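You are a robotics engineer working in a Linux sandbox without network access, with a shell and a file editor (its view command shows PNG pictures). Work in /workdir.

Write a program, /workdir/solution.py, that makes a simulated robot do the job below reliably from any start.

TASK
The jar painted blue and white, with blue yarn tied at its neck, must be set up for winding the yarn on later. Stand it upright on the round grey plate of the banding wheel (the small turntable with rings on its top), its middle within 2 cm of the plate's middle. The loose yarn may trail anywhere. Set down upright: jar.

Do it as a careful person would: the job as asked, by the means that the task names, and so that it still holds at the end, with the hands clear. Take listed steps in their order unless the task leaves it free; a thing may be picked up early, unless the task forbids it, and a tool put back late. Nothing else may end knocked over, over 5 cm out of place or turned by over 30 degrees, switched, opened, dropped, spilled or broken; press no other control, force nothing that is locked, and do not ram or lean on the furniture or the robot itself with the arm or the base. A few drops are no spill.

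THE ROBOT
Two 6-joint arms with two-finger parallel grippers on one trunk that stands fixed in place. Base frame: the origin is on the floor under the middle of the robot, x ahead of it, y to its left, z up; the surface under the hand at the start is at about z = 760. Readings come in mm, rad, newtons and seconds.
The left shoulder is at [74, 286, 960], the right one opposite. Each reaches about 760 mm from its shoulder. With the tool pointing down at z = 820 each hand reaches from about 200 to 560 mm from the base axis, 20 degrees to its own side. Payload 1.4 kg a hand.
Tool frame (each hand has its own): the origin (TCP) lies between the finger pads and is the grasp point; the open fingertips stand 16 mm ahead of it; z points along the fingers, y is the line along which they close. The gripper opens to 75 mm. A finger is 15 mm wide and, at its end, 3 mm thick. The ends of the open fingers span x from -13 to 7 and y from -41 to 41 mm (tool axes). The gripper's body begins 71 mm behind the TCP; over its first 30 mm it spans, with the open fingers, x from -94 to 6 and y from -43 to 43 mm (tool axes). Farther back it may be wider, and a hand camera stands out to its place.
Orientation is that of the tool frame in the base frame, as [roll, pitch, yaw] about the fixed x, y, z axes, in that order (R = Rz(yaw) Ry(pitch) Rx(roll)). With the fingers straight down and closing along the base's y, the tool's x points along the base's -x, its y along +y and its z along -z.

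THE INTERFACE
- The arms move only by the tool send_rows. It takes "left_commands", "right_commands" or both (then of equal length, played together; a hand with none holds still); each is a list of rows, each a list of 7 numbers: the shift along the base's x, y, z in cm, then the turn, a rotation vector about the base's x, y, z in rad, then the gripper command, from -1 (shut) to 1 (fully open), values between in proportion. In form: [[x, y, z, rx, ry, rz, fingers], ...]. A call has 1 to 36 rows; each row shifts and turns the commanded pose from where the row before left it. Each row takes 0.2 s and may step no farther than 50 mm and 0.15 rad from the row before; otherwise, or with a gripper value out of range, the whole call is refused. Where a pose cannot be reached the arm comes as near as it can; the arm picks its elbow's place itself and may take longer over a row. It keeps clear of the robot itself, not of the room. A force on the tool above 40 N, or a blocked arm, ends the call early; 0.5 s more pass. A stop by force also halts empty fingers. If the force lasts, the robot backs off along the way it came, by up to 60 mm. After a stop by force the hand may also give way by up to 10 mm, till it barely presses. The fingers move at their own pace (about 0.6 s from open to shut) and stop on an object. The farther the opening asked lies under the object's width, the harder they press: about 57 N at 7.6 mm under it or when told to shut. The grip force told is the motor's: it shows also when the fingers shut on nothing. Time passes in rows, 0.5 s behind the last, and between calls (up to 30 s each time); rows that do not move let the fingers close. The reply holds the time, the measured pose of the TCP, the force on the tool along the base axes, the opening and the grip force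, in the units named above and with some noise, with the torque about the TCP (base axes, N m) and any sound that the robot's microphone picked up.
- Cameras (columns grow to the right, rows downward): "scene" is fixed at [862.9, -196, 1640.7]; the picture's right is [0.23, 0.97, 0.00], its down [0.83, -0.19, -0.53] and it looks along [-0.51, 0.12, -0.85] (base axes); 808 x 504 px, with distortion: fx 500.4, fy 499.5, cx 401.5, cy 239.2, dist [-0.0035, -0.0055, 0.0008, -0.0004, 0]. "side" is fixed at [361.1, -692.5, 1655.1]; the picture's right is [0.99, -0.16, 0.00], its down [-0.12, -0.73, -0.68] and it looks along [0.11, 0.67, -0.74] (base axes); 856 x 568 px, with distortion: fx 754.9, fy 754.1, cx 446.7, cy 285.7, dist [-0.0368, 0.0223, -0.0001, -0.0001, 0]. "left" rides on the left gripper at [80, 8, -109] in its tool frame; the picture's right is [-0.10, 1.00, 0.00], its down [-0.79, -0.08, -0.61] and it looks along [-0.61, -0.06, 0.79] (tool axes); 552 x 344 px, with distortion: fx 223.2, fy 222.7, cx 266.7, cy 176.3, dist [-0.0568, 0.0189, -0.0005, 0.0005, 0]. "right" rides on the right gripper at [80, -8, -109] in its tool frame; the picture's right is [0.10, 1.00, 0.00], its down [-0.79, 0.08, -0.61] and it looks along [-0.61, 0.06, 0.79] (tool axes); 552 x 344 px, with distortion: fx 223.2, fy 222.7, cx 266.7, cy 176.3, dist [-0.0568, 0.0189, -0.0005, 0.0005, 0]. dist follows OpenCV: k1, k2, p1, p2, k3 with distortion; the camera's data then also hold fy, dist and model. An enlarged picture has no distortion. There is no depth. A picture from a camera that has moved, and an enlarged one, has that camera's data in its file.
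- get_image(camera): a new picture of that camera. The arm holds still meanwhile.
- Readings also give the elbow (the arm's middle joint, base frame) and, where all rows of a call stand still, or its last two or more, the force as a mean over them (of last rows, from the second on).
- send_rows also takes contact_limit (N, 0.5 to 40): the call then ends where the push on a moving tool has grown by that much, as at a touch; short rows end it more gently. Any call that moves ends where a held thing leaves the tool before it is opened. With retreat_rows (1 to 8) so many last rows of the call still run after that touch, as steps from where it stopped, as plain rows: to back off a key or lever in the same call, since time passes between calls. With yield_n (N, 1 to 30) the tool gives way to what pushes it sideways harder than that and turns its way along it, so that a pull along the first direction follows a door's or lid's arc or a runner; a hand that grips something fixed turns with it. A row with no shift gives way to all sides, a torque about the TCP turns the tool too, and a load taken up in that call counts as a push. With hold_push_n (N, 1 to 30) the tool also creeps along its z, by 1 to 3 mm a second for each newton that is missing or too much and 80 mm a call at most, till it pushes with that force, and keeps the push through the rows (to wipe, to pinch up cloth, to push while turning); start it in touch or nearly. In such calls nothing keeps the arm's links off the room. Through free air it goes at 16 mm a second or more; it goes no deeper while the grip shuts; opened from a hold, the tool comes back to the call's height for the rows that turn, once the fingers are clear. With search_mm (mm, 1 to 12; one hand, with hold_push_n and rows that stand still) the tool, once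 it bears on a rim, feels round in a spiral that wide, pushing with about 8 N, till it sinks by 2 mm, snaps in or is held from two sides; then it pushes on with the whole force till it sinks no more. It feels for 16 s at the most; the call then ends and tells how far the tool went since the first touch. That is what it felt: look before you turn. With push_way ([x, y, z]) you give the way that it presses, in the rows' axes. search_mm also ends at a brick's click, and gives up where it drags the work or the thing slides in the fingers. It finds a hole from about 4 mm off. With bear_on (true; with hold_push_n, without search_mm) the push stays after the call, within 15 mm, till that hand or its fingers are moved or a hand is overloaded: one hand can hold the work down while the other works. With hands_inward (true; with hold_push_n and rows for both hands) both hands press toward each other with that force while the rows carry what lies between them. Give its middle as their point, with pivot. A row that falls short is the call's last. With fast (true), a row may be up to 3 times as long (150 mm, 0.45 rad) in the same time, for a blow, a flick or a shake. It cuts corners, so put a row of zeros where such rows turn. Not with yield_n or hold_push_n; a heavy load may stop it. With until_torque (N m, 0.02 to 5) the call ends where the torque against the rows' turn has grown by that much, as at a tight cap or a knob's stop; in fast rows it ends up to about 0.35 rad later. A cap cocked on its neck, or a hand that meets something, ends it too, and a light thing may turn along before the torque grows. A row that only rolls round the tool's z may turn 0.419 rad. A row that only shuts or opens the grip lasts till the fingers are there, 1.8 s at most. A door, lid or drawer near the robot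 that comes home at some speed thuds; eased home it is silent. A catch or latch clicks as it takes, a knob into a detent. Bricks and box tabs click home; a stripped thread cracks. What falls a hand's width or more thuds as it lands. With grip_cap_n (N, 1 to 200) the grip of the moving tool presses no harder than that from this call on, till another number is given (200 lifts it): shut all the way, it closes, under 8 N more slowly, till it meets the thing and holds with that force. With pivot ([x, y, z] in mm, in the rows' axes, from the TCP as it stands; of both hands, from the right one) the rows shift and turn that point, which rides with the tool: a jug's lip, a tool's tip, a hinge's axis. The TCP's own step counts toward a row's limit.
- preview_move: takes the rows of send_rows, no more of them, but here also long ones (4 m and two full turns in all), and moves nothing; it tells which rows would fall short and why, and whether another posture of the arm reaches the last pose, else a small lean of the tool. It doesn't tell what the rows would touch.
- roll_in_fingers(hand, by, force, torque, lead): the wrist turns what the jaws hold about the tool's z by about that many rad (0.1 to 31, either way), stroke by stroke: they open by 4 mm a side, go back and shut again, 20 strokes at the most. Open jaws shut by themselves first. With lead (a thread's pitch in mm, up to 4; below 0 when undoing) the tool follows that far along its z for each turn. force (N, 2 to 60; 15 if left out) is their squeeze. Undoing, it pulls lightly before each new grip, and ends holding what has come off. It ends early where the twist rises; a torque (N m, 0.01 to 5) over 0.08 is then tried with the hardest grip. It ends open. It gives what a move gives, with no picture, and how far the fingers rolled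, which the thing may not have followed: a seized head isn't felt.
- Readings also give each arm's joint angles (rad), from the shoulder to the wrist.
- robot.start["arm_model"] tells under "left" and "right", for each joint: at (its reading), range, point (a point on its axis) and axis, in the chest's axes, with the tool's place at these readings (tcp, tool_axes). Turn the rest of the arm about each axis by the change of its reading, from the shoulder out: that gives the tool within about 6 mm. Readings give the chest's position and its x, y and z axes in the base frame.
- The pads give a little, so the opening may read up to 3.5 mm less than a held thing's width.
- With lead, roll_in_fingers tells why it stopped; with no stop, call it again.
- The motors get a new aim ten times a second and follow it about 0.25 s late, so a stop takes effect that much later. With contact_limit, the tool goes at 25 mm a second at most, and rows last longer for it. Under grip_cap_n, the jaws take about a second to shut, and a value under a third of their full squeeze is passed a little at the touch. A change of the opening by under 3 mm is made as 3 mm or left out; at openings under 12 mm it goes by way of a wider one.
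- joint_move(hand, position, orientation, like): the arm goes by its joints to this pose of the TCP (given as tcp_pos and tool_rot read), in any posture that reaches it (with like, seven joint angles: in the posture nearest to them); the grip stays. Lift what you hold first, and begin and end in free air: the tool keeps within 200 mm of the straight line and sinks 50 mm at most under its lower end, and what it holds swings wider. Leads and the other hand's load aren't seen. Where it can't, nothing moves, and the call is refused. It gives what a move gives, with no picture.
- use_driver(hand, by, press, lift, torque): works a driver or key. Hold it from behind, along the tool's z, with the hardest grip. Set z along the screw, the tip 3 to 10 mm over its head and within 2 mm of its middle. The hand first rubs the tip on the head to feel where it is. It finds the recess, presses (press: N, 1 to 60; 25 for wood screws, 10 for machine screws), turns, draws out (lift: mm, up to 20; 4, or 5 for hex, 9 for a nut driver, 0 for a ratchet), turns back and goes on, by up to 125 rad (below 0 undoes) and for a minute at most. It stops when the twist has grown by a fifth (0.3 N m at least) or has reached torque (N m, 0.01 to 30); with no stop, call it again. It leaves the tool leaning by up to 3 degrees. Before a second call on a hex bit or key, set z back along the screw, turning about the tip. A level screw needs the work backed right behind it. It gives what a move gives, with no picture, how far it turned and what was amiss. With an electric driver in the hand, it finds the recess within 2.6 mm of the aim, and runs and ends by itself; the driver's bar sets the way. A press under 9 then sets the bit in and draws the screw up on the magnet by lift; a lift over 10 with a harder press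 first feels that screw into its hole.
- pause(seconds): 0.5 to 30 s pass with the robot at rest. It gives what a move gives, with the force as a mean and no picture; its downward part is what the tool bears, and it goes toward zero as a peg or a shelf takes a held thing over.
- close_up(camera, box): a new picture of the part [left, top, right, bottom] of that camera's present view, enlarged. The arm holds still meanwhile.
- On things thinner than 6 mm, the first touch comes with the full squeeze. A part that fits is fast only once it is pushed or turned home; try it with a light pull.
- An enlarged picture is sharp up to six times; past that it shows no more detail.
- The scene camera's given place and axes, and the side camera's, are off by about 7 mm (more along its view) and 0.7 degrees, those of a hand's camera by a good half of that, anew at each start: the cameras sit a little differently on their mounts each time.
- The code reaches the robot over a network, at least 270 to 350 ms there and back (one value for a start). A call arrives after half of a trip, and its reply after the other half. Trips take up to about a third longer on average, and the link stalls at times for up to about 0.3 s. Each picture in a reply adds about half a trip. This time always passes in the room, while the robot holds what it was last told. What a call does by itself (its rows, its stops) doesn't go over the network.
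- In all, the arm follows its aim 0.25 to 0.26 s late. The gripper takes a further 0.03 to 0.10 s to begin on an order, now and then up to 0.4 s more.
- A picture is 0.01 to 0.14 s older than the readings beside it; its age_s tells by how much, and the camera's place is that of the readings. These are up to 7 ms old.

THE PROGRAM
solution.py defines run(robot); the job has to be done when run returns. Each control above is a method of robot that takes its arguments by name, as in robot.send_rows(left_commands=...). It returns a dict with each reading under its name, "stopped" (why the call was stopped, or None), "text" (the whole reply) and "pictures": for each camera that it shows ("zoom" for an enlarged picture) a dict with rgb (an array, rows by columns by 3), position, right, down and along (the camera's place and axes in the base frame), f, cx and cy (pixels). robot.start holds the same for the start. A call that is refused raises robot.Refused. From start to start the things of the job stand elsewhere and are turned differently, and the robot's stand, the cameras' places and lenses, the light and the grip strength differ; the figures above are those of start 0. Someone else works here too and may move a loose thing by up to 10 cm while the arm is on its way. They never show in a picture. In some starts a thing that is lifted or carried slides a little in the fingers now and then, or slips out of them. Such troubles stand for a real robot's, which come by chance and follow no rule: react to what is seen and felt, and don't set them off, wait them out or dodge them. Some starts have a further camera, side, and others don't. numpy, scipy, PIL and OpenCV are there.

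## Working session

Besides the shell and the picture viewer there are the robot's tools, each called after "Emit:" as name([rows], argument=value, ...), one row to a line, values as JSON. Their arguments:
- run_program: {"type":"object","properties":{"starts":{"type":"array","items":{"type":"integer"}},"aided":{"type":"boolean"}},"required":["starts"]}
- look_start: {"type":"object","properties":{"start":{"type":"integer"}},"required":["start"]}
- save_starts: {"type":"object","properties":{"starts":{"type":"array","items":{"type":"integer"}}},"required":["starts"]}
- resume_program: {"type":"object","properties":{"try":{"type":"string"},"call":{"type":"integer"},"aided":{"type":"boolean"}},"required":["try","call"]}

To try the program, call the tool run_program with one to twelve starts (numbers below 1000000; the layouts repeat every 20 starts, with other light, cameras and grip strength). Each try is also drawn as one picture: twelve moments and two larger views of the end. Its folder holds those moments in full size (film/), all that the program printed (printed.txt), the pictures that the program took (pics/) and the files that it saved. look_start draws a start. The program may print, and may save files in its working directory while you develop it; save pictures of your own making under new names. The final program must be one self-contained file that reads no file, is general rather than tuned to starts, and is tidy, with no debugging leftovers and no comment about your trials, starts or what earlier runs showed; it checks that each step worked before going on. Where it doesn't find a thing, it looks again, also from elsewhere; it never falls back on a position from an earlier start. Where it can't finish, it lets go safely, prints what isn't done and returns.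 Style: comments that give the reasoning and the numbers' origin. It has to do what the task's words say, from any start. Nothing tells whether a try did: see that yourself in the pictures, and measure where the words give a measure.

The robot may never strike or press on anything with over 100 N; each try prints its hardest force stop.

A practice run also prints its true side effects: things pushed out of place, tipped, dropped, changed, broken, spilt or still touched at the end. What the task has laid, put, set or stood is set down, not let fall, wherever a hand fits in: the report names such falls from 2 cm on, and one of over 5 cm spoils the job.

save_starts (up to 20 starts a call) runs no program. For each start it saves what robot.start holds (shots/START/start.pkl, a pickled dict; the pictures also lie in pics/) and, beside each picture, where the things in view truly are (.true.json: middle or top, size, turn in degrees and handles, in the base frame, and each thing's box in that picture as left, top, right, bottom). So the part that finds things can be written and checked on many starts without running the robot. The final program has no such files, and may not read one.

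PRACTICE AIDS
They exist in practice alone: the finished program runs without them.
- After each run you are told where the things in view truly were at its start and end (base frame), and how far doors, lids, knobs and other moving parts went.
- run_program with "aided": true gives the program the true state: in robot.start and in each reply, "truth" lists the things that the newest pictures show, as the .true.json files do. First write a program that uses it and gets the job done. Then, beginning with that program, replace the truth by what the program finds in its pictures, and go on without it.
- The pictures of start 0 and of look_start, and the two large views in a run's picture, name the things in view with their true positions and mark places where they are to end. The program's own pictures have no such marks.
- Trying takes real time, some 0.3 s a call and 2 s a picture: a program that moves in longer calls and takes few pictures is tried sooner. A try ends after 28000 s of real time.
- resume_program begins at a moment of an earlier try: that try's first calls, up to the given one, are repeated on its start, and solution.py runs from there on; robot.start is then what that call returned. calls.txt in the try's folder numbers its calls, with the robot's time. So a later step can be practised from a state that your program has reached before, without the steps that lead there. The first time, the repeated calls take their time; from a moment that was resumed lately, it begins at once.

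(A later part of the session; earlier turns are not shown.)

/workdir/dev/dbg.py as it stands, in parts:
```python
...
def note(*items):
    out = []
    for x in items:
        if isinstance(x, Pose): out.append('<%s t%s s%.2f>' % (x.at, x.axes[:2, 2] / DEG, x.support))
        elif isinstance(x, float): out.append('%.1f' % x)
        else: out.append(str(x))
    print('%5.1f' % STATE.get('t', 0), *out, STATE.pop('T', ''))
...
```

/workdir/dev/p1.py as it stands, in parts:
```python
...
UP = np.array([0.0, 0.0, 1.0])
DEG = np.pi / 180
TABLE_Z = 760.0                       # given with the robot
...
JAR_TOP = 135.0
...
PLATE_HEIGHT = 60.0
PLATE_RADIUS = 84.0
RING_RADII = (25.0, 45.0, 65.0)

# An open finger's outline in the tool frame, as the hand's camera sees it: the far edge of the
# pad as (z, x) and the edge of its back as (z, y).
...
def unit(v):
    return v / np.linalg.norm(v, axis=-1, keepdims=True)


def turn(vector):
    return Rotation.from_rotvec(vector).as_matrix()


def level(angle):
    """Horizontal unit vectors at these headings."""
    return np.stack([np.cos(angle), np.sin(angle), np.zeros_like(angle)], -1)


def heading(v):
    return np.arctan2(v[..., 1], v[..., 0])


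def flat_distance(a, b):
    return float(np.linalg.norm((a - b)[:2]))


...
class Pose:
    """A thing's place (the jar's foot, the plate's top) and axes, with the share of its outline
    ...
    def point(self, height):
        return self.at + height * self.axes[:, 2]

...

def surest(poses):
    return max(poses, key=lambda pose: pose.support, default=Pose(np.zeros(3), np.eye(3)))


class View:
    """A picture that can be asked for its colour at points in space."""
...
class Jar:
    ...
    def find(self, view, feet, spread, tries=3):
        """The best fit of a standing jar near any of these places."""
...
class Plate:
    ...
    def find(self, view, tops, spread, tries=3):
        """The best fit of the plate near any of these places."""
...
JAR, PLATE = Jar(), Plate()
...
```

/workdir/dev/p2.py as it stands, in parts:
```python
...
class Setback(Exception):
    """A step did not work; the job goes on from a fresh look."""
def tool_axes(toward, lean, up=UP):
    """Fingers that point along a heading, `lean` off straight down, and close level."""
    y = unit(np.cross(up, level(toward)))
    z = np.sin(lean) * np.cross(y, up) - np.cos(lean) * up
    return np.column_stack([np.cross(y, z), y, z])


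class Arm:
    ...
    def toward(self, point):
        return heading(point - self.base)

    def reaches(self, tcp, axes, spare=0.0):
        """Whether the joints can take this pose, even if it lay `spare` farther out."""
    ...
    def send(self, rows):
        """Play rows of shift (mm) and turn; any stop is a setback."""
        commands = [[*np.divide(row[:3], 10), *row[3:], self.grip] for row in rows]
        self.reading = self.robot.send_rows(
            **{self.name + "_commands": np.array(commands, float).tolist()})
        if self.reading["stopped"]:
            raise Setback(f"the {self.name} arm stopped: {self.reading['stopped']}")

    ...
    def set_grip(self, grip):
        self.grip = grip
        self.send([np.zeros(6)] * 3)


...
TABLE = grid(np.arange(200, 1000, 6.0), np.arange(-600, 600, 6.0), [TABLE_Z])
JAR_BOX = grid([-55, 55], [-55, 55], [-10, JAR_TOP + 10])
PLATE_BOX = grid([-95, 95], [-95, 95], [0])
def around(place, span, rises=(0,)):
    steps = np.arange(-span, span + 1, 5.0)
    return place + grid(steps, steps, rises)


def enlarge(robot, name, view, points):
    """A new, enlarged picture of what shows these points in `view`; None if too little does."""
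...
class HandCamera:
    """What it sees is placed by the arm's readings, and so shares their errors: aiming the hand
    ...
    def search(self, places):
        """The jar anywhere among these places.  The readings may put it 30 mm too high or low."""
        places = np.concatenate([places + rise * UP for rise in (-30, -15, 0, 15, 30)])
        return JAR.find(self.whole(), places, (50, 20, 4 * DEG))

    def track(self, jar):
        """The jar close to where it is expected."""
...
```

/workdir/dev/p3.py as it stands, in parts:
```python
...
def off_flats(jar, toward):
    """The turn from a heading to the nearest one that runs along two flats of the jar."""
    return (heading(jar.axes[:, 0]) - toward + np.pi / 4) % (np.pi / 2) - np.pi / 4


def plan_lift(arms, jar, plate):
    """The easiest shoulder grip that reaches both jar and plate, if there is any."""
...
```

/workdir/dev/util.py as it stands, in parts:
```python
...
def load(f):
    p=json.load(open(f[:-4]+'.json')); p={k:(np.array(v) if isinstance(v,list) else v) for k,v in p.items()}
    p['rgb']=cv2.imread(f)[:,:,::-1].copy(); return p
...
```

View /workdir/start0/pics/000_scene.png

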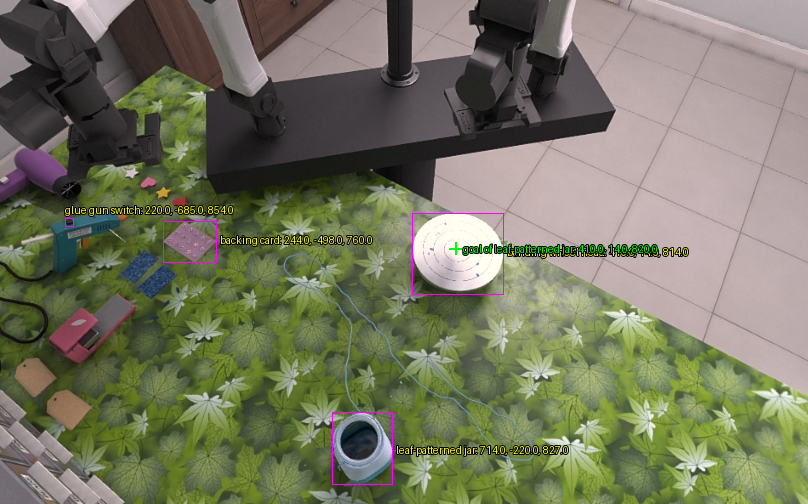

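```bash
cd /workdir; cat dev/t10.py; cat dev/util.py; cat dev/showlog.py; ls runs; ls runs/016* | head -30; cat shots/0/pics/000_scene.true.json 2>/dev/null | head -c 3000; ls shots/0 shots/0/pics
```

```text
from util import *; import pickle,time
exec(open('dev/p1.py').read()+open('dev/p2.py').read()+open('dev/p3.py').read())
class R: pass
for s in range(20):
    r=R(); r.start=pickle.load(open(f'shots/{s}/start.pkl','rb'))
    T={}
    for f in glob.glob(f'shots/{s}/pics/*.true.json'):
        for x in json.load(open(f))['things']: T[x['name']+('T' if 'top' in x else '')]=x
    J=T['leaf-patterned jar']; jar=Pose(np.r_[J['centre'][:2],760.],turn(J['yaw']*DEG*UP)); pl=Pose(np.array(T['banding wheelT']['top']),np.eye(3))
    t=time.time(); p=plan_lift([Arm(r,n) for n in ('left','right')],jar,pl)
    print(s,jar.at[:2],J['yaw'],p and (p.arm.name,'swing %.0f slant %.0f lean %.1f'%((p.toward-p.arm.toward(jar.at))/DEG,off_flats(jar,p.toward)/DEG,p.lean/DEG)),'%.1fs'%(time.time()-t))
import sys,json,glob,cv2,numpy as np
sys.path.insert(0,'dev'); from mont import mont
np.set_printoptions(precision=1,suppress=True,linewidth=200)
def load(f):
    p=json.load(open(f[:-4]+'.json')); p={k:(np.array(v) if isinstance(v,list) else v) for k,v in p.items()}
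    p['rgb']=cv2.imread(f)[:,:,::-1].copy(); return p
def draw(view,model,pose,im=None,col=(0,0,255)):
    if im is None: im=view.picture['rgb'][:,:,::-1].copy()
    P=model.edges((view.eye-pose.at)@pose.axes)[0]
    for u in view.project(P@pose.axes.T+pose.at):
        if np.isfinite(u).all() and abs(u).max()<1e4: cv2.circle(im,tuple(np.round(u).astype(int)),1,col,-1)
    return im
from util import *; from p1 import *; import pickle
ims=[]
sel=[int(x) for x in sys.argv[1].split(',')]
for r in sys.argv[2:]:
    L=pickle.load(open(f'runs/{r}/log.pkl','rb'))
    for k in sel:
        if k>=len(L): ims.append(np.zeros((344,552,3),np.uint8)); continue
        pic,eye,a0,A0,a,A,sup,tcp,TA=L[k]; v=View(pic,eye-pic['position'])
        im=draw(v,JAR,Pose(a,A))[::-1,::-1].copy(); cv2.putText(im,f'{r} {k} {sup:.2f}',(5,18),0,0.6,(0,255,255),2); ims.append(im)
cv2.imwrite('dev/m1.png',mont(ims,len(sel),min(552,1950//len(sel))))
002_start3
003_start8
004_start0
005_start1
005_start12
005_start3
006_start0
007_start0
008_start0
008_start1
009_start1
010_start9
011_start9
012_start0
012_start9
013_start1
013_start9
014_start1
014_start5
014_start9
015_start11
015_start18
015_start6
015_start9
016_start18
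016_start6
016_start9
runs/016_start18:
calls.txt
film
film.png
log.pkl
pics
printed.txt
solution.py
trace.txt

runs/016_start6:
calls.txt
film
film.png
log.pkl
pics
printed.txt
solution.py
trace.txt

runs/016_start9:
calls.txt
film
film.png
log.pkl
pics
printed.txt
solution.py
trace.txt
{"time_s": 0.0, "things": [{"name": "leaf-patterned jar", "centre": [714.0, -220.0, 827.0], "size": [81.0, 81.0, 135.0], "yaw": -69.0, "tilt": 0, "foot_top_z": [760.0, 895.0], "box": [332, 412, 392, 484]}, {"name": "banding wheel", "top": [410.0, 14.0, 820.0], "size": [120.0, 120.0], "yaw": -135.0}, {"name": "glue gun switch", "centre": [220.0, -685.0, 854.0], "moves": "slides", "axis": [-0.45, 0.79, -0.42], "now": 0.0, "shut_open": [0.0, 13.0], "box": [65, 218, 73, 226]}, {"name": "pearl flower", "centre": [230.0, -484.0, 762.0], "size": [10.0, 9.0, 3.0], "yaw": -101.0, "tilt": 0, "foot_top_z": [761.0, 764.0]}, {"name": "pearl flower", "centre": [217.0, -497.0, 762.0], "size": [10.0, 9.0, 3.0], "yaw": -84.0, "tilt": 0, "foot_top_z": [761.0, 764.0]}, {"name": "pearl flower", "centre": [244.0, -498.0, 762.0], "size": [10.0, 9.0, 3.0], "yaw": -16.0, "tilt": 0, "foot_top_z": [761.0, 764.0]}, {"name": "pearl flower", "centre": [231.0, -511.0, 762.0], "size": [10.0, 9.0, 3.0], "yaw": 1.0, "tilt": 0, "foot_top_z": [761.0, 764.0]}, {"name": "pearl flower", "centre": [243.0, -472.0, 762.0], "size": [10.0, 9.0, 3.0], "yaw": -118.0, "tilt": 0, "foot_top_z": [761.0, 764.0]}, {"name": "pearl flower", "centre": [204.0, -510.0, 762.0], "size": [10.0, 9.0, 3.0], "yaw": -67.0, "tilt": 0, "foot_top_z": [761.0, 764.0]}, {"name": "pearl flower", "centre": [257.0, -486.0, 762.0], "size": [10.0, 9.0, 3.0], "yaw": -33.0, "tilt": 0, "foot_top_z": [761.0, 764.0]}, {"name": "pearl flower", "centre": [219.0, -524.0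, 762.0], "size": [10.0, 9.0, 3.0], "yaw": 18.0, "tilt": 0, "foot_top_z": [761.0, 764.0]}, {"name": "pearl flower", "centre": [245.0, -525.0, 762.0], "size": [10.0, 9.0, 3.0], "yaw": 86.0, "tilt": 0, "foot_top_z": [761.0, 764.0]}, {"name": "backing card", "centre": [244.0, -498.0, 760.0], "size": [90.0, 60.0, 1.0], "yaw": -135.0, "tilt": 0, "foot_top_z": [760.0, 761.0], "box": [163, 221, 216, 262]}, {"name": "pearl flower", "centre": [233.0, -538.0, 762.0], "size": [10.0, 9.0, 3.0], "yaw": 103.0, "tilt": 0, "foot_top_z": [761.0, 764.0]}, {"name": "banding wheel head", "centre": [410.0, 14.0, 814.0], "handles": [[350.0, 74.0, 815.0]], "moves": "turns", "axis": [0.0, 0.0, 1.0], "pivot": [410.0, 14.0, 810.0], "now": -0.0, "shut_open": [0.0, 360.0], "box": [412, 213, 503, 294]}, {"name": "pearl flower", "centre": [255.0, -459.0, 762.0], "size": [10.0, 9.0, 3.0], "yaw": -135.0, "tilt": 0, "foot_top_z": [761.0, 764.0]}]}shots/0:
pics
start.pkl

shots/0/pics:
000_left.json
000_left.png
000_left.true.json
000_right.json
000_right.png
000_right.true.json
000_scene.json
000_scene.png
000_scene.true.json
000_side.json
000_side.png
000_side.true.json
```

```bash
cd /workdir; cat > dev/t11.py <<'E'
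from util import *; import pickle,time
exec(open('dev/p1.py').read()+open('dev/p2.py').read()+open('dev/p3.py').read())
class R: pass
for s in range(20):
    r=R(); r.start=pickle.load(open(f'shots/{s}/start.pkl','rb'))
    T={}; others=[]
    for f in glob.glob(f'shots/{s}/pics/*.true.json'):
        for x in json.load(open(f))['things']:
            T[x['name']+('T' if 'top' in x else '')]=x
            if 'centre' in x and 'jar' not in x['name'] and 'wheel' not in x['name']: others.append((x['name'],np.array(x['centre'])))
    J=T['leaf-patterned jar']; jar=Pose(np.r_[J['centre'][:2],760.],turn(J['yaw']*DEG*UP)); pl=Pose(np.array(T['banding wheelT']['top']),np.eye(3))
    p=plan_lift([Arm(r,n) for n in ('left','right')],jar,pl)
    o=min(others,key=lambda o:flat_distance(o[1],jar.at)) if others else None
    print(s,'side' in r.start['pictures'],jar.at[:2],pl.at[:2],'d%.0f'%flat_distance(jar.at,pl.at),p and (p.arm.name,'r %.0f %.0f swing %.0f slant %.0f lean %.1f'%(flat_distance(jar.at,p.arm.base),flat_distance(pl.at,p.arm.base),(p.toward-p.arm.toward(jar.at))/DEG,off_flats(jar,p.toward)/DEG,p.lean/DEG)),o and (o[0],round(flat_distance(o[1],jar.at))), [np.round(Arm(r,n).base) for n in ('left',)])
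E
python dev/t11.py; cat runs/014_start9/trace.txt | head -50
```

```text
0 True [ 714. -220.] [410.  14.] d384 ('right', 'r 659 470 swing 14 slant 0 lean 55.0') ('pearl flower', 517) [array([ 60., 300., 919.])]
1 True [763. -89.] [516. 191.] d373 None ('pearl flower', 487) [array([ 60., 300., 919.])]
2 True [764. 189.] [ 587. -120.] d356 ('left', 'r 713 674 swing 16 slant 0 lean 72.5') ('old label', 373) [array([ 60., 300., 919.])]
3 True [692. 161.] [ 516. -120.] d332 ('left', 'r 647 620 swing 24 slant 0 lean 55.0') ('length of yarn', 161) [array([ 60., 300., 919.])]
4 True [709. -54.] [445.  50.] d284 ('right', 'r 694 520 swing -20 slant 0 lean 65.0') ('length of yarn', 173) [array([ 60., 300., 919.])]
5 True [539. -59.] [445.  50.] d144 ('left', 'r 599 459 swing 24 slant 0 lean 55.0') ('length of yarn', 162) [array([ 60., 300., 919.])]
6 True [672.  13.] [481.  85.] d204 ('right', 'r 688 571 swing -11 slant 0 lean 60.0') ('length of yarn', 121) [array([ 60., 300., 919.])]
7 True [ 753. -118.] [481.  85.] d339 None ('pearl flower', 498) [array([ 60., 300., 919.])]
8 True [ 599. -159.] [445. -21.] d207 ('right', 'r 557 475 swing -5 slant 0 lean 55.0') ('pearl flower', 455) [array([ 60., 300., 919.])]
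9 True [622. -56.] [445.  49.] d206 ('right', 'r 613 520 swing 8 slant 0 lean 55.0') ('pearl flower', 513) [array([ 60., 300., 919.])]
10 True [ 714. -106.] [445.  49.] d310 ('right', 'r 682 520 swing -15 slant 0 lean 60.0') ('pearl flower', 563) [array([ 60., 300., 919.])]
11 True [656. -58.] [410.  14.] d256 ('right', 'r 643 470 swing 20 slant -0 lean 55.0') ('length of yarn', 162) [array([ 60., 300., 919.])]
12 True [541. -49.] [445.  50.] d138 ('right', 'r 543 520 swing 6 slant 0 lean 55.0') ('length of yarn', 82) [array([ 60., 300., 919.])]
13 True [537. -55.] [445.  50.] d140 ('left', 'r 595 459 swing 5 slant 0 lean 55.0') ('length of yarn', 161) [array([ 60., 300., 919.])]
14 True [552. -58.] [410.  14.] d159 ('left', 'r 608 452 swing 18 slant 0 lean 55.0') ('pearl flower', 499) [array([ 60., 300., 919.])]
15 True [544. -34.] [410.  14.] d142 ('left', 'r 588 452 swing 7 slant 0 lean 55.0') ('pearl flower', 514) [array([ 60., 300., 919.])]
16 True [583. -38.] [445.  50.] d164 ('right', 'r 585 520 swing -21 slant 0 lean 55.0') ('length of yarn', 108) [array([ 60., 300., 919.])]
17 True [ 622. -119.] [410.  14.] d250 ('left', 'r 701 452 swing 6 slant 0 lean 65.0') ('pearl flower', 500) [array([ 60., 300., 919.])]
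18 True [672. -75.] [445.  49.] d259 ('right', 'r 652 520 swing -21 slant 0 lean 55.0') ('pearl flower', 534) [array([ 60., 300., 919.])]
19 True [649. -35.] [445.  50.] d221 ('right', 'r 646 520 swing -26 slant 0 lean 55.0') ('pearl flower', 529) [array([ 60., 300., 919.])]
  0.0 survey scene <[616.  -53.5 750.5] t[0.6 0.1] s0.82> <[438.9  49.  811.4] t[ 0.2 -0.1] s0.87> T[622.0, -56.0] 760.0 0
  0.0 survey side <[624.6 -57.2 758.7] t[-0.3 -0. ] s0.82> <[447.6  47.2 822.5] t[-0.1  0.1] s0.94> T[622.0, -56.0] 760.0 0
  0.0 far <[624.5 -49.  755.7] t[ 1.6 -2. ] s0.79> [-3.2  4.1  6. ] 0.9 T[622.0, -56.0] 760.0 0
  0.0 far <[621.6 -50.6 758.4] t[ 1.4 -1.9] s0.74> T[622.0, -56.0] 760.0 0
  0.0 plan right 62.5 
  0.0 approach 90 <[621.5 -49.9 759.3] t[ 1.1 -2.6] s0.74> [-84.1   2.5  30.8] T[622.0, -56.0] 760.0 0
  0.0 approach 45 <[621.2 -49.7 759.6] t[ 1.  -2.9] s0.71> [-46.6  -0.6  14. ] T[622.0, -56.0] 760.0 0
  0.0 approach 18 <[621.3 -51.  759.7] t[ 0.7 -2.5] s0.63> [-15.8   0.4   7.2] T[622.0, -56.0] 760.0 0
  0.0 approach 0 <[620.3 -49.8 759.4] t[ 0.7 -2.7] s0.57> [ 2.2 -0.8  2.3] T[622.0, -56.0] 760.0 0
  0.0 approach 90 <[622.1 -49.4 759.7] t[ 0.7 -3. ] s0.78> [-91.2   1.8  36.9] T[622.0, -56.0] 760.0 0
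  0.0 approach 45 <[621.9 -50.5 760. ] t[ 0.5 -2.8] s0.65> [-46.4  -0.   12.8] T[622.0, -56.0] 760.0 0
  0.0 approach 18 <[621.4 -50.7 759.6] t[ 0.3 -2.6] s0.60> [-16.7  -0.9   7.7] T[622.0, -56.0] 760.0 0
  0.0 approach 0 <[620.7 -48.6 760. ] t[ 0.4 -2.9] s0.56> [ 0.2 -2.   0.2] T[622.0, -56.0] 760.0 0
  0.0 closed 66.0 <[621.5 -49.2 760.7] t[ 0.3 -2.5] s0.56> [0.9 0.1 2. ] T[622.0, -55.0] 760.0 1
 51.0 lift [ 0.3 -3.2  0.6] 66.0 T[621.0, -56.0] 760.0 1
 52.6 lift [ 0.5 -5.3  1.2] 66.0 T[620.0, -59.0] 760.0 2
 54.3 lift [ 2.4 -4.1  4.5] 66.0 T[623.0, -58.0] 763.0 1
 55.9 lift [ 5.3 -4.1  8.8] 66.0 T[626.0, -58.0] 767.0 1
SETBACK the right arm stopped: stopped in row 10 (right hand): the held thing left the tool; the commanded pose is now the measured one 59.2
  0.0 survey scene <[574.9  67.  759.9] t[-0.1 -0.1] s0.13> <[438.7  49.  811.5] t[ 0.2 -0.2] s0.90> T[587.0, 82.0] 757.0 89
  0.0 survey side <[563.5  60.  759.8] t[-0. -0.] s0.14> <[447.8  47.1 823. ] t[-0.1  0.1] s0.95> T[587.0, 82.0] 757.0 89
not found
```

```bash
cd /workdir; cat runs/016_start18/trace.txt | cut -c1-200 | head -90
```

```text
  0.0 survey scene <[677.3 -80.3 759.3] t[-0.2 -0.2] s0.69> <[450.3  45.5 813.3] t[-0.5  0.2] s0.96> T[672.0, -75.0] 760.0 0
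  0.0 survey side <[667.7 -62.6 758.4] t[ 0.  -0.1] s0.67> <[442.5  64.9 820.5] t[-0.  -0.2] s0.90> T[672.0, -75.0] 760.0 0
 14.8 far <[678.3 -69.5 766.3] t[-1.2  1.2] s0.78> [ 3.2 -1.7 -4.3] 0.8 T[672.0, -75.0] 760.0 0
 19.2 approach 90 <[674.3 -72.7 766.2] t[-0.8  1.2] s0.82> [-86.3   3.2  55.4] yaw -2 T[672.0, -75.0] 760.0 0
 22.8 approach 45 <[675.9 -77.4 766.2] t[-1.   1.3] s0.72> [-46.6   7.5  43.2] yaw -3 T[672.0, -75.0] 760.0 0
 25.9 approach 18 <[675.9 -78.2 765.2] t[-1.   1.3] s0.74> [-17.7   1.4  36.9] yaw -4 T[672.0, -75.0] 760.0 0
 28.4 approach 3 <[675.4 -78.  764.9] t[-1.2  1. ] s0.71> [-1.8  0.5 30.6] yaw -5 T[672.0, -75.0] 760.0 0
 30.7 sink [-0.4 -0.6 24.2] T[672.0, -75.0] 760.0 0
 32.4 sink [ 1. -0. 17.] T[672.0, -75.0] 760.0 0
 34.2 sink [1.1 0.3 8.8] T[672.0, -75.0] 760.0 0
 35.9 sink [-0.3  0.3 -1. ] T[672.0, -75.0] 760.0 0
 37.6 closed 71.8 <[674.8 -78.4 765.3] t[-1.   1.2] s0.64> [ 0.2  0.5 -1.7] T[672.0, -76.0] 760.0 0
 40.1 lift [-0.9 -0.4  1. ] 71.8 T[671.0, -76.0] 760.0 1
 41.8 lift [-4.8 -1.9  2.4] 71.8 T[666.0, -79.0] 760.0 2
 43.6 lift [-3.4 -1.1  2.9] 71.8 T[667.0, -78.0] 760.0 2
 45.4 lift [-2.7 -1.4  4. ] 71.8 T[668.0, -78.0] 760.0 2
 47.0 lift [-1.3 -0.6  9.5] 71.8 T[670.0, -77.0] 766.0 1
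yaw -3 got [ 0.2  0.5 -1.7] [71.8, 'w 4 (right hand): the held thing left the tool; th'] [] w 4 (right hand): the held thing left the tool; th []
 59.8 far <[682.3 -77.4 766.5] t[-1.4  1. ] s0.74> [ 3.2 -1.7 -4.3] 0.8 T[673.0, -80.0] 760.0 0
 64.3 approach 90 <[676.2 -78.1 765.9] t[-0.8  1.1] s0.75> [-83.8  -1.5  57.6] yaw -2 T[673.0, -80.0] 760.0 0
 67.8 approach 45 <[677.1 -82.4 766.2] t[-1.   1.2] s0.82> [-48.2   6.7  41.7] yaw -2 T[673.0, -80.0] 760.0 0
 70.9 approach 18 <[677.5 -83.4 765.5] t[-1.1  1.2] s0.80> [-16.5   0.9  36.3] yaw -4 T[673.0, -80.0] 760.0 0
 73.2 approach 3 <[677.6 -84.  765.4] t[-1.3  1.5] s0.76> [-3.2  0.4 31.1] yaw -5 T[673.0, -80.0] 760.0 0
 75.8 sink [-1.9 -1.  20.7] T[673.0, -80.0] 760.0 0
 77.5 sink [ 3.6  1.7 18. ] T[673.0, -80.0] 760.0 0
 79.5 sink [-1.   0.1  3.6] T[673.0, -80.0] 760.0 0
 81.0 sink [-0.5 -0.   2. ] T[673.0, -80.0] 760.0 0
 82.8 closed 72.0 <[676.3 -84.2 765. ] t[-0.9  1.3] s0.63> [0.8 0.5 2.5] T[674.0, -81.0] 760.0 0
 85.2 lift [-0.4 -0.3  1. ] 72.0 T[673.0, -82.0] 760.0 0
 86.9 lift [-4.4 -2.3  2.4] 72.0 T[668.0, -84.0] 760.0 2
 88.6 lift [-5.7 -2.2  4.2] 72.0 T[666.0, -85.0] 760.0 3
 90.3 lift [ 0.   0.2 10.5] 72.0 T[673.0, -82.0] 768.0 1
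yaw -2 got [0.8 0.5 2.5] [72.0, 72.0] ['w 7 (right hand): the held thing left the tool; th'] w 7 (right hand): the held thing left the tool; th []
107.2 far <[ 653.7 -150.6  766.1] t[-1.7  0.6] s0.78> [ 3.2 -1.7 -4.3] 0.8 T[642.0, -154.0] 760.0 0
111.9 approach 90 <[ 644.5 -152.8  765.8] t[-0.8  1.3] s0.78> [-81.6   2.4  54.7] yaw -1 T[642.0, -154.0] 760.0 0
115.2 approach 45 <[ 645.2 -156.8  765.4] t[-0.7  1.4] s0.81> [-48.8   5.1  41.8] yaw -2 T[642.0, -154.0] 760.0 0
118.4 approach 18 <[ 645.3 -158.4  765. ] t[-1.   1.7] s0.74> [-17.1   1.1  36.6] yaw -4 T[642.0, -154.0] 760.0 0
121.0 approach 3 <[ 644.8 -158.6  764.8] t[-1.   1.4] s0.74> [-2.1  1.2 31. ] yaw -5 T[642.0, -154.0] 760.0 0
123.3 sink [-0.3 -0.6 23.5] T[642.0, -154.0] 760.0 0
125.0 sink [ 2.2  0.3 18.2] T[642.0, -154.0] 760.0 0
126.8 sink [1.3 0.7 9.9] T[642.0, -154.0] 760.0 0
128.5 sink [-0.2  0.7  0.8] T[642.0, -154.0] 760.0 0
130.4 closed 72.0 <[ 643.7 -158.8  764.6] t[-1.   1.7] s0.66> [0.9 0.5 0.9] T[642.0, -155.0] 760.0 0
132.8 lift [-0.5 -0.4  1.2] 72.0 T[641.0, -155.0] 760.0 0
134.5 lift [-2.6 -1.   2.4] 72.0 T[638.0, -156.0] 760.0 1
136.1 lift [-4.2 -1.9  3. ] 72.0 T[636.0, -157.0] 760.0 1
137.9 lift [-4.3 -1.   6.4] 72.0 T[636.0, -157.0] 763.0 1
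139.6 lift [-1.9 -1.1 16.2] 71.6 T[639.0, -159.0] 769.0 4
175.5 down [ 0.9 -0.1 35.9] 71.6 -2.0 T[643.0, -160.0] 790.0 4
177.0 down [ 0.4 -0.2 33.9] 71.6 -0.5 T[643.0, -160.0] 788.0 4
178.5 down [ 0.8  0.5 30.8] 71.6 0.4 T[643.0, -160.0] 785.0 4
180.1 down [-0.1  0.3 24.7] 71.6 -1.2 T[642.0, -160.0] 780.0 4
181.6 down [-0.3 -0.1 19.2] 71.6 -0.4 T[642.0, -160.0] 774.0 4
183.2 down [ 0.4  0.5 15.5] 71.6 -0.1 T[642.0, -159.0] 770.0 3
184.7 down [-0.8  0.   9.7] 71.6 0.2 T[641.0, -160.0] 764.0 4
186.2 down [0.8 0.1 5.7] 71.6 -0.2 T[643.0, -159.0] 760.0 4
187.8 down [1.6 0.5 4.4] 71.6 1.0 T[644.0, -159.0] 759.0 4
189.5 down [1.9 0.7 4.1] 71.6 1.3 T[645.0, -159.0] 759.0 4
191.2 down [2.1 0.8 4.1] 71.6 1.4 T[645.0, -159.0] 759.0 4
yaw -2 got [0.9 0.5 0.9] [72.0, 71.6] [71.6, 71.6, 71.6, 71.6] 71.6 [2.3, 1.9, 2.0, 1.9, 1.9, 1.9]
202.3 far <[ 652.2 -158.4  766.5] t[-1.2  1.2] s0.80> [ 3.2 -1.7 -4.3] 0.8 T[644.0, -160.0] 760.0 0
207.3 approach 90 <[ 646.7 -158.9  765.4] t[-0.7  1.2] s0.77> [-83.3   0.4  63. ] yaw -1 T[644.0, -160.0] 760.0 0
210.9 approach 45 <[ 646.6 -162.5  765.1] t[-0.7  1.3] s0.79> [-47.8   4.3  40.8] yaw -2 T[644.0, -160.0] 760.0 0
214.2 approach 18 <[ 647.1 -164.1  765.2] t[-1.2  1.6] s0.83> [-17.6   0.9  35.9] yaw -4 T[644.0, -160.0] 760.0 0
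216.9 approach 3 <[ 647.3 -164.6  764.8] t[-1.3  1.6] s0.75> [-1.8  1.3 31.1] yaw -5 T[644.0, -160.0] 760.0 0
219.2 sink [ 1.1 -0.1 26.1] T[644.0, -160.0] 760.0 0
220.9 sink [ 1.1  0.1 16.7] T[644.0, -160.0] 760.0 0
222.6 sink [-0.   0.3  7.9] T[644.0, -160.0] 760.0 0
224.4 sink [ 0.3  0.6 -0.7] T[644.0, -160.0] 760.0 0
226.1 closed 72.0 <[ 645.1 -164.5  764.8] t[-1.   1.8] s0.65> [ 1.9  0.1 -0.9] T[644.0, -161.0] 760.0 0
228.5 lift [-0.5  0.1  0.9] 72.0 T[643.0, -161.0] 760.0 0
230.2 lift [-3.2 -1.1  2.2] 72.0 T[640.0, -162.0] 760.0 1
231.9 lift [-4.5 -1.2  3.1] 72.0 T[637.0, -163.0] 760.0 2
233.7 lift [-5.8 -1.8  4.8] 72.0 T[636.0, -163.0] 760.0 2
235.4 lift [-0.5 -0.5 15.6] 72.0 T[642.0, -162.0] 773.0 0
271.4 down [ 0.1  0.4 36.3] 72.0 -2.8 T[644.0, -164.0] 795.0 0
272.8 down [-0.2 -0.2 33.2] 72.0 -2.3 T[644.0, -164.0] 792.0 0
274.4 down [-0.3 -0.2 27.6] 72.0 -0.4 T[643.0, -164.0] 786.0 0
275.9 down [ 1.8  0.8 26.9] 72.0 0.2 T[646.0, -162.0] 785.0 1
277.6 down [ 0.  -0.3 21.1] 72.0 0.1 T[644.0, -163.0] 780.0 0
279.1 down [-0.6  0.2 15.9] 72.0 -0.1 T[644.0, -163.0] 775.0 0
280.6 down [-0.8  0.1  9.2] 72.0 -0.8 T[643.0, -163.0] 768.0 0
282.1 down [1.7 0.6 5.6] 72.0 0.1 T[646.0, -162.0] 764.0 0
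283.8 down [-0.1  0.2  1.2] 72.0 0.0 T[644.0, -163.0] 760.0 0
285.4 down [1.1 0.9 1.2] 72.0 1.7 T[645.0, -162.0] 760.0 0
287.1 down [1.3 0.  0.5] 72.0 1.4 T[645.0, -162.0] 760.0 0
288.8 down [1.5 0.3 0.2] 72.0 1.6 T[646.0, -162.0] 760.0 0
yaw -3 got [ 1.9  0.1 -0.9] [72.0, 72.0] [72.0, 72.0, 72.0, 72.0] 72.0 [-1.0, -1.2, -1.0, -1.0, -0.9, -1.2]
```

```bash
cd /workdir; cp dev/p3.py dev/p3_mid.py; cp dev/p2.py dev/p2_mid.py
cat >> dev/p2.py <<'E'


class FixedCamera:
    """Its given place is some 7 mm and 0.7 degrees off.  That shifts all that it sees alike, so
    the way from the jar to the plate is still exact."""

    def __init__(self, robot, name):
        self.robot, self.name = robot, name
        self.view = View(robot.start["pictures"][name])
        self.plate = UNSEEN

    def look(self):
        """Take a picture, and tell whether it shows the plate.  Glare washes the rings out of
        the whole picture, but less so out of an enlarged one."""
        self.view = View(self.robot.get_image(camera=self.name)["pictures"][self.name])
        rough = PLATE.find(self.view, TABLE + PLATE_HEIGHT * UP, (50, 7, DEG))
        for guess in (rough, self.plate):
            close = guess.support > 0.1 and self.enlarged(guess.at + PLATE_BOX)
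            if not close:
                continue
            plate = PLATE.find(close, around(guess.at, 20), (30, 7, DEG), 1)
            note('plate', self.name, rough, plate)
            # Behind hand and jar little may show of it, but enough to tell that it hasn't moved.
            if plate.support > SURE / 2 and flat_distance(plate.at, self.plate.at) < 6:
                self.plate = surest([self.plate, plate])
                return True
            if plate.support > SURE:
                self.plate = plate
                return True
        return False

    def enlarged(self, points):
        return enlarge(self.robot, self.name, self.view, points)

    def jar_near(self, place, above_plate, span):
        """The jar within `span` of a place, with its foot that high above the plate's top."""
        foot = np.r_[place[:2], self.plate.at[2] + above_plate]
        close = self.enlarged(foot + JAR_BOX * [1 + span / 80, 1 + span / 80, 1])
        return JAR.find(close, around(foot, span), (30, 4, 4 * DEG), 2) if close else UNSEEN

    def survey(self):
        """The standing jar and the plate."""
        seen = self.look()
        jar = JAR.find(self.view, TABLE, (50, 7, DEG))
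        if not seen:
            return jar, UNSEEN
        # Taken to stand on the table, a jar on the plate would seem to stand within the wheel.
        if jar.support < SURE or flat_distance(jar.at, self.plate.at) < TOUCHING:
            jar = self.jar_near(self.plate.at, 0.0, 70)
            if flat_distance(jar.at, self.plate.at) > PLATE_RADIUS:
                jar = UNSEEN
        return jar, self.plate
E
python - <<'E'
import re
s=open('/workdir/dev/p1.py').read()
s=s.replace('''def surest(poses):
    return max(poses, key=lambda pose: pose.support, default=Pose(np.zeros(3), np.eye(3)))
''','''UNSEEN = Pose(np.zeros(3), np.eye(3))
SURE = 0.4                            # true fits have a support over 0.5, false ones under 0.35


def surest(poses):
    return max(poses, key=lambda pose: pose.support, default=UNSEEN)
''')
s=s.replace('''RING_RADII = (25.0, 45.0, 65.0)
''','''RING_RADII = (25.0, 45.0, 65.0)
TOUCHING = 115.0                      # jar and wheel touch at 124 mm; less what a picture is off
''')
open('/workdir/dev/p1.py','w').write(s)
E
cat > dev/p3.py <<'E'


# ---------------------------------------------------------------- where to take the jar

@dataclass
class Grip:
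    pad: tuple                        # the point between the pads (tool axes) that goes ...
    height: float                     # ... on the jar's axis at this height
    sink: float                       # the last part of the way, which is straight down
    widths: tuple                     # what the shut fingers should read


# The shoulder's upright sides are the only sure hold: the pads reach 15 mm down past its corner.
# It is 72 to 73 mm wide across the flats and too wide across the corners.
SHOULDER_GRIP = Grip((-5, 0, -5), 116.0, 28.0, (70.0, 74.7))
# The neck can be taken from any side, but is short and tapers, so the jar creeps out of the
# fingers.  It serves only to turn the jar, just clear of the table.
NECK_GRIP = Grip((6, 0, 7), 130.0, 0.0, (59.0, 70.0))

# A flatter hand reaches farther, but brings its camera, which hangs under it, nearer the table.
LEANS = np.arange(55, 86, 2.5) * DEG
CAMERA = np.array([80.0, 0.0, -109.0])   # in tool axes, given with the robot
REACH_SPARE = 25.0                    # under 15 mm from full stretch the arm sways

CLEARANCE = 28.0                      # under the carried jar: the readings' heights err by 15 mm
BESIDE = 165.0                        # from the plate's middle, 30 mm clear of the jar's corners
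CENTRED = 13.0                        # the task's 20 mm, less what a picture may be off


@dataclass
class Plan:
    arm: Arm
    grip: Grip
    toward: float
    lean: float

    def pose(self, jar, short=0.0, above=0.0):
        up = jar.axes[:, 2]
        axes = tool_axes(self.toward, self.lean, up)
        aim = jar.point(self.grip.height + above) - short * np.cross(axes[:, 1], up)
        return aim - axes @ self.grip.pad, axes

    def works(self, foot, plate):
        """Whether the hand can hold the jar at this place, with its camera off the wheel."""
        tcp, axes = self.pose(Pose(foot, np.eye(3)))
        camera = tcp + axes @ CAMERA - plate.at
        return ((camera[2] > 35 or np.linalg.norm(camera[:2]) > PLATE_RADIUS + 45)
                and self.arm.reaches(tcp, axes, REACH_SPARE))

    def error(self, jar):
        """How far the fingers are beyond, beside and above their place on the jar."""
        arm, up = self.arm, jar.axes[:, 2]
        ahead = unit(np.cross(arm.axes[:, 1], up))
        off = arm.tcp + arm.axes @ self.grip.pad - jar.point(self.grip.height)
        return off @ np.column_stack([ahead, np.cross(up, ahead), up])


def off_flats(jar, toward):
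    """The turn from a heading to the nearest one that runs along two flats of the jar."""
    return (heading(jar.axes[:, 0]) - toward + np.pi / 4) % (np.pi / 2) - np.pi / 4


def on_plate(jar):
    return jar.at[2] > TABLE_Z + PLATE_HEIGHT / 2


def plan_lift(arms, jar, plate):
    """The easiest shoulder grip that reaches both jar and plate, if there is any."""
    options = []
    for arm, slant, lean in product(arms, np.array([0, 6, 12]) * DEG, LEANS):
        off = off_flats(jar, arm.toward(jar.at))
        swing = off - np.clip(off, -slant, slant)
        options.append((slant + lean / 2 + abs(swing) / 4,
                        Plan(arm, SHOULDER_GRIP, arm.toward(jar.at) + swing, lean)))
    for _, plan in sorted(options, key=lambda option: option[0]):
        there = replace(plan, toward=plan.arm.toward(plate.at))
        if plan.works(jar.at, plate) and there.works(plate.at + CLEARANCE * UP, plate):
            return plan
    return None


def plan_turn(arms, jar, plate):
    """A neck grip, and a nearer place and a heading to put the jar down in, so that its flats
    face the arm better.  At full stretch the hand can't swing round to them."""
    for pull, lean, arm in product((90, 60, 30, 0), LEANS, arms):
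        plan = Plan(arm, NECK_GRIP, arm.toward(jar.at), lean)
        place = jar.at - pull * level(plan.toward)
        free = pull == 0 if on_plate(jar) else flat_distance(place, plate.at) > BESIDE
        twist = np.clip(-off_flats(jar, plan.toward), -25 * DEG, 25 * DEG)
        there = replace(plan, toward=plan.toward + twist)
        if free and plan.works(jar.at, plate) and there.works(place, plate):
            return plan, place, there.toward
    return None


# ---------------------------------------------------------------- taking and carrying

# Stations of the approach, as (short of the jar, above its neck).  Each joint trails its command
# by up to 10 mm's worth in the way it last went, so every step advances: no joint turns back,
# and small corrections are then followed exactly.
APPROACH = ((90, 25), (45, 16), (18, 7), (3, 2))
SLID = 9.0                            # after a longer slide the pads hold only the corner


class Hand(Arm):
    def __init__(self, robot, name):
        super().__init__(robot, name)
        self.camera = HandCamera(self)

    def park(self):
        """Out of the other arm's way and of the cameras' sight, as high as at the start."""
        side = np.sign(self.base[1])
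        if side * self.tcp[1] < 400 or self.tcp[0] > 320:
            self.move(np.array([250.0, side * 470, 1020]), tool_axes(side * 0.3, 0.0))

    def look_at(self, place):
        """Go above and before a place, from where the hand's camera sees a whole jar there."""
        toward = self.toward(place)
        axes = tool_axes(toward, 35 * DEG)
        for back in range(150, 500, 20):
            tcp = place + 240 * UP - back * level(toward)
            if self.reaches(tcp, axes, REACH_SPARE):
                break
        self.move(tcp, axes)

    def withdraw(self):
        """Open, and leave upward: drawn straight back, the hand would first dip onto the jar."""
        self.set_grip(1.0)
        if self.tcp[2] < TABLE_Z + PLATE_HEIGHT + JAR_TOP + 40:
            self.move(self.tcp + 55 * UP, pace=12)
            self.move(self.tcp + 30 * UP - 90 * level(self.toward(self.tcp)), pace=20)

    def sight(self, jar):
        """Go and see the jar with the hand's own camera, even if it was moved meanwhile."""
        self.look_at(jar.at)
        near = TABLE[np.linalg.norm((TABLE - jar.at)[:, :2], axis=1) < 160]
        jar = self.camera.search(near + on_plate(jar) * PLATE_HEIGHT * UP)
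        jar = self.camera.track(jar) if jar.support > SURE / 2 else jar
        note('far', jar, self.camera.mount, self.camera.clarity)
        if jar.support < SURE:
            raise Setback("the hand's camera does not show the jar")
        return jar

    def approach(self, plan, jar):
        """Bring the open fingers round the neck, looking again at each station."""
        for short, above in APPROACH:
            self.move(*plan.pose(jar, short, plan.grip.sink + above), pace=30 if short > 50 else 8)
            jar = self.camera.track(jar)
            note('approach', short, jar, plan.error(jar), 'yaw %.0f' % (off_flats(jar, plan.toward) / DEG))
            if jar.support < SURE:
                raise Setback("the jar is no longer where it was seen")
        return jar

    def grasp(self, plan, jar):
        jar = self.approach(plan, jar)
        for _ in range(8):
            above = plan.error(jar)[2]
            if above < 2.5:
                break
            self.move(*plan.pose(jar, above=max(above - 9, 0)), pace=5)
            note('sink', plan.error(jar))
        if any(abs(plan.error(jar)) > (8, 4, 5)):
            raise Setback("the fingers did not get to their place on the jar")
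        self.set_grip(-1.0)
        jar = self.camera.track(jar)
        note('closed', self.width, jar, plan.error(jar))
        if not plan.grip.widths[0] < self.width < plan.grip.widths[1]:
            raise Setback("the fingers did not get a good grip on the jar")
        return Load(plan, jar)


class Load:
    """The jar in a hand, placed by the arm's readings."""

    def __init__(self, plan, jar):
        self.plan, self.hand = plan, plan.arm
        self.table = jar.at[2] - on_plate(jar) * PLATE_HEIGHT
        self.upright = self.hand.axes
        self.seen_at(jar)

    def seen_at(self, jar):
        hand = self.hand
        self.in_hand = Pose((jar.at - hand.tcp) @ hand.axes, hand.axes.T @ jar.axes)

    @property
    def jar(self):
        hand = self.hand
        return Pose(hand.tcp + hand.axes @ self.in_hand.at, hand.axes @ self.in_hand.axes)

    @property
    def height(self):
        return self.jar.at[2] - self.table

    @property
    def held(self):
        return self.hand.width > NECK_GRIP.widths[0] - 4

    def move(self, place, height, toward=None, pace=20.0):
        """Take the upright jar's foot to a place and a height above the table."""
        if toward is not None:
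            self.upright = turn((toward - heading(self.upright[:, 2])) * UP) @ self.upright
        foot = np.r_[place[:2], self.table + height]
        self.hand.move(foot - self.upright @ self.in_hand.at, self.upright, pace)
        note('carry', self.jar.at - foot, self.height, self.hand.width)
        if not self.held:
            raise Setback("the jar slipped out of the fingers")

    def look(self):
        """See where the jar now sits in the fingers, and tell how far it has slid down."""
        jar = self.hand.camera.track(self.jar)
        note('look', jar, self.plan.error(jar))
        if jar.support > SURE:
            self.seen_at(jar)
        return self.plan.error(self.jar)[2]

    def check(self):
        if self.look() > SLID or self.hand.width < self.plan.grip.widths[0]:
            raise Setback("the jar has slid in the fingers")

    def lift(self, aside):
        """The jar's weight bends the arm by some 25 mm and the wrist by 5 degrees.  Taken up in
        small steps, that is made good before the jar swings against the wheel."""
        place, floor = self.jar.at + aside, self.height
        for _ in range(8):
            self.move(place, self.height + 12, pace=8)
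            if self.height > floor + 10:
                return
        raise Setback("the jar did not come up")

    def set_down(self, place, floor):
        """Lower the jar till the hand stops following: the force reading, with its friction, is
        too rough to feel a jar of 3 N land."""
        if self.height > floor + 1.5 * CLEARANCE:
            self.move(place, floor + CLEARANCE)
        heights = [self.height]
        for _ in range(24):
            self.move(place, self.height - 6, pace=4)
            heights.append(self.height)
            # The first 20 mm of command only take up the joints' friction.
            if len(heights) > 6 and heights[-4] - heights[-1] < 2.5:
                break
        # Take the last push back, or the opened hand would drop onto the shoulder.
        self.hand.send([[0, 0, 5, 0, 0, 0]] * 2)


# ---------------------------------------------------------------- the job

class Job:
    def __init__(self, robot):
        self.hands = [Hand(robot, name) for name in ("left", "right")]
        self.cameras = [FixedCamera(robot, name) for name in ("scene", "side")
                        if name in robot.start["pictures"]]

    def survey(self):
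        """The jar and the plate, if possible as one and the same camera sees them."""
        sights = [camera.survey() for camera in self.cameras]
        for sight in sights: note('survey', *sight)
        jar, plate = max(sights, key=lambda sight: min(pose.support for pose in sight))
        if min(jar.support, plate.support) < SURE:
            jar, plate = map(surest, zip(*sights))
        return jar, plate

    def plate_from(self, load, expected):
        """The plate's place in the arm's readings, from the way to it that the cameras see."""
        foot, ways, places = load.jar.at, [], []
        for camera in self.cameras:
            if camera.look():
                jar = camera.jar_near(foot, load.height - PLATE_HEIGHT, 40)
                note('way', camera.name, jar, camera.plate.at - jar.at)
                places.append(camera.plate.at)
                if jar.support > SURE:
                    ways.append(camera.plate.at - jar.at)
        if ways:
            return foot + np.mean(ways, 0)
        return np.mean(places, 0) if places else expected

    def carry_to_plate(self, load, middle):
        """Stay low, where a slip does no harm, and rise only beside the wheel."""
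        hand, over = load.hand, PLATE_HEIGHT + CLEARANCE
        if load.height > PLATE_HEIGHT / 2:
            load.lift(0.0)
        else:
            load.lift(6 * level(heading(load.jar.at - middle)))
            load.move(load.jar.at, CLEARANCE)
            for _ in range(3):
                spot = middle + BESIDE * level(heading(load.jar.at - middle))
                load.move(spot, CLEARANCE, hand.toward(spot))
                middle = self.middle = self.plate_from(load, middle)
                if abs(flat_distance(load.jar.at, middle) - BESIDE) < 25:
                    break
            load.check()
            spot = load.jar.at
            for _ in range(3):
                load.move(spot, over + 5)
                load.check()
                if load.height > over - 5:
                    break
        for _ in range(4):
            load.move(middle, over, hand.toward(middle), pace=25)
            load.look()
            middle = self.middle = self.plate_from(load, middle)
            if flat_distance(load.jar.at, middle) < 15:
                return load.set_down(middle, PLATE_HEIGHT)
        raise Setback("the jar could not be brought over the plate's middle")

    def put_down(self, load):
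        """After a setback, stand the jar on what is under it, but not on the plate's rim."""
        place, floor = load.jar.at, 0.0
        distance = flat_distance(place, self.middle)
        if distance < PLATE_RADIUS / 2:
            floor = PLATE_HEIGHT
        elif distance < BESIDE - 25 and load.height > PLATE_HEIGHT / 2:
            place = self.middle + BESIDE * level(heading(place - self.middle))
            load.move(place, load.height)
        load.set_down(place, floor)

    def move_jar(self, jar, plate):
        plan = plan_lift(self.hands, jar, plate) or (plan_turn(self.hands, jar, plate) or [None])[0]
        if plan is None:
            raise Setback("the jar is out of reach")
        hand, load = plan.arm, None
        self.middle = plate.at
        self.hands[hand is self.hands[0]].park()
        try:
            jar = hand.sight(jar)
            plan = plan_lift([hand], jar, plate)
            if plan:
                note('plan', hand.name, plan.lean / DEG, (plan.toward - hand.toward(jar.at)) / DEG)
                load = hand.grasp(plan, jar)
                self.carry_to_plate(load, self.plate_from(load, plate.at))
            else:
                plan, place, toward = plan_turn([hand], jar, plate)
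                note('turn', hand.name, plan.lean / DEG, place - jar.at, (toward - plan.toward) / DEG)
                load = hand.grasp(plan, jar)
                floor = load.height
                load.lift(0.0)
                load.move(place, floor + CLEARANCE / 2, toward, pace=12)
                load.set_down(place, floor)
        except Setback as setback:
            print("SETBACK", setback, hand.reading['time'], load and round(load.height))
            hand.send([np.zeros(6)] * 2)
            if load and load.held:
                try:
                    self.put_down(load)
                except Setback as setback:
                    print("SETBACK2", setback)
        hand.withdraw()
        hand.park()

    def run(self):
        for _ in range(8):
            jar, plate = self.survey()
            if min(jar.support, plate.support) < SURE:
                print("not found")
                return
            if on_plate(jar) and flat_distance(jar.at, plate.at) < CENTRED:
                print("done", round(flat_distance(jar.at, plate.at), 1))
                return
            self.move_jar(jar, plate)
        print("not done")


def run(robot):
    Job(robot).run()
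E
cat > dev/t10.py <<'E'
from util import *; import pickle,time
exec(open('dev/p1.py').read()+open('dev/p2.py').read()+open('dev/p3.py').read())
class R: pass
for s in range(20):
    r=R(); r.start=pickle.load(open(f'shots/{s}/start.pkl','rb'))
    T={}
    for f in glob.glob(f'shots/{s}/pics/*.true.json'):
        for x in json.load(open(f))['things']: T[x['name']+('T' if 'top' in x else '')]=x
    J=T['leaf-patterned jar']; jar=Pose(np.r_[J['centre'][:2],760.],turn(J['yaw']*DEG*UP)); pl=Pose(np.array(T['banding wheelT']['top']),np.eye(3))
    t=time.time(); arms=[Arm(r,n) for n in ('left','right')]; p=plan_lift(arms,jar,pl)
    print(s,jar.at[:2],J['yaw'],p and (p.arm.name,'swing %.0f slant %.0f lean %.1f'%((p.toward-p.arm.toward(jar.at))/DEG,off_flats(jar,p.toward)/DEG,p.lean/DEG)),'%.1fs'%(time.time()-t))
    if not p:
        t=time.time(); q,place,tw=plan_turn(arms,jar,pl); print('   turn',q.arm.name,q.lean/DEG,place-jar.at,(tw-q.toward)/DEG,'%.1fs'%(time.time()-t))
        j2=Pose(place,turn((tw-q.toward)*UP)@jar.axes); p=plan_lift(arms,j2,pl); jar=j2
        print('   then',p and (p.arm.name,'swing %.0f slant %.0f lean %.1f'%((p.toward-p.arm.toward(jar.at))/DEG,off_flats(jar,p.toward)/DEG,p.lean/DEG)))
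E
python dev/t10.py
```

```text
0 [ 714. -220.] -69.0 ('right', 'swing 14 slant 0 lean 55.0') 0.0s
1 [763. -89.] 55.0 None 1.1s
   turn right 75.0 [-86.2 -25.9   0. ] -25.0 0.3s
   then ('right', 'swing 13 slant 0 lean 60.0')
2 [764. 189.] 7.0 ('left', 'swing 16 slant 0 lean 72.5') 0.4s
3 [692. 161.] -78.0 ('left', 'swing 24 slant 0 lean 55.0') 0.0s
4 [709. -54.] -89.0 ('right', 'swing -20 slant 0 lean 65.0') 0.2s
5 [539. -59.] 77.0 ('left', 'swing 24 slant 0 lean 55.0') 0.0s
6 [672.  13.] 16.0 ('right', 'swing -5 slant -6 lean 60.0') 0.1s
7 [ 753. -118.] 62.0 None 1.3s
   turn right 67.5 [-87.  -22.9   0. ] 24.999999999999996 0.2s
   then ('right', 'swing -18 slant 0 lean 55.0')
8 [ 599. -159.] -170.0 ('right', 'swing -5 slant 0 lean 55.0') 0.0s
9 [622. -56.] -149.0 ('right', 'swing 8 slant 0 lean 55.0') 0.0s
10 [ 714. -106.] -88.0 ('right', 'swing -15 slant 0 lean 60.0') 0.1s
11 [656. -58.] 42.0 ('right', 'swing 20 slant -0 lean 55.0') 0.0s
12 [541. -49.] -146.0 ('right', 'swing 6 slant 0 lean 55.0') 0.0s
13 [537. -55.] 58.0 ('left', 'swing 5 slant 0 lean 55.0') 0.0s
14 [552. -58.] 162.0 ('left', 'swing 18 slant 0 lean 55.0') 0.0s
15 [544. -34.] 152.0 ('left', 'swing 7 slant 0 lean 55.0') 0.0s
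16 [583. -38.] -84.0 ('right', 'swing -21 slant 0 lean 55.0') 0.0s
17 [ 622. -119.] 149.0 ('right', 'swing 41 slant 0 lean 55.0') 0.1s
18 [672. -75.] 179.0 ('right', 'swing -21 slant 0 lean 55.0') 0.0s
19 [649. -35.] 178.0 ('right', 'swing -26 slant 0 lean 55.0') 0.0s
```

```bash
cd /workdir; ls runs/016_start6/film; cat dev/p1.py dev/p2.py dev/p3.py dev/dbg.py > solution.py; python -c "import solution"
```

```text
00_0s.png
01_21s.png
02_37s.png
03_60s.png
04_75s.png
05_100s.png
06_120s.png
07_154s.png
08_182s.png
09_227s.png
10_269s.png
11_331s.png
```

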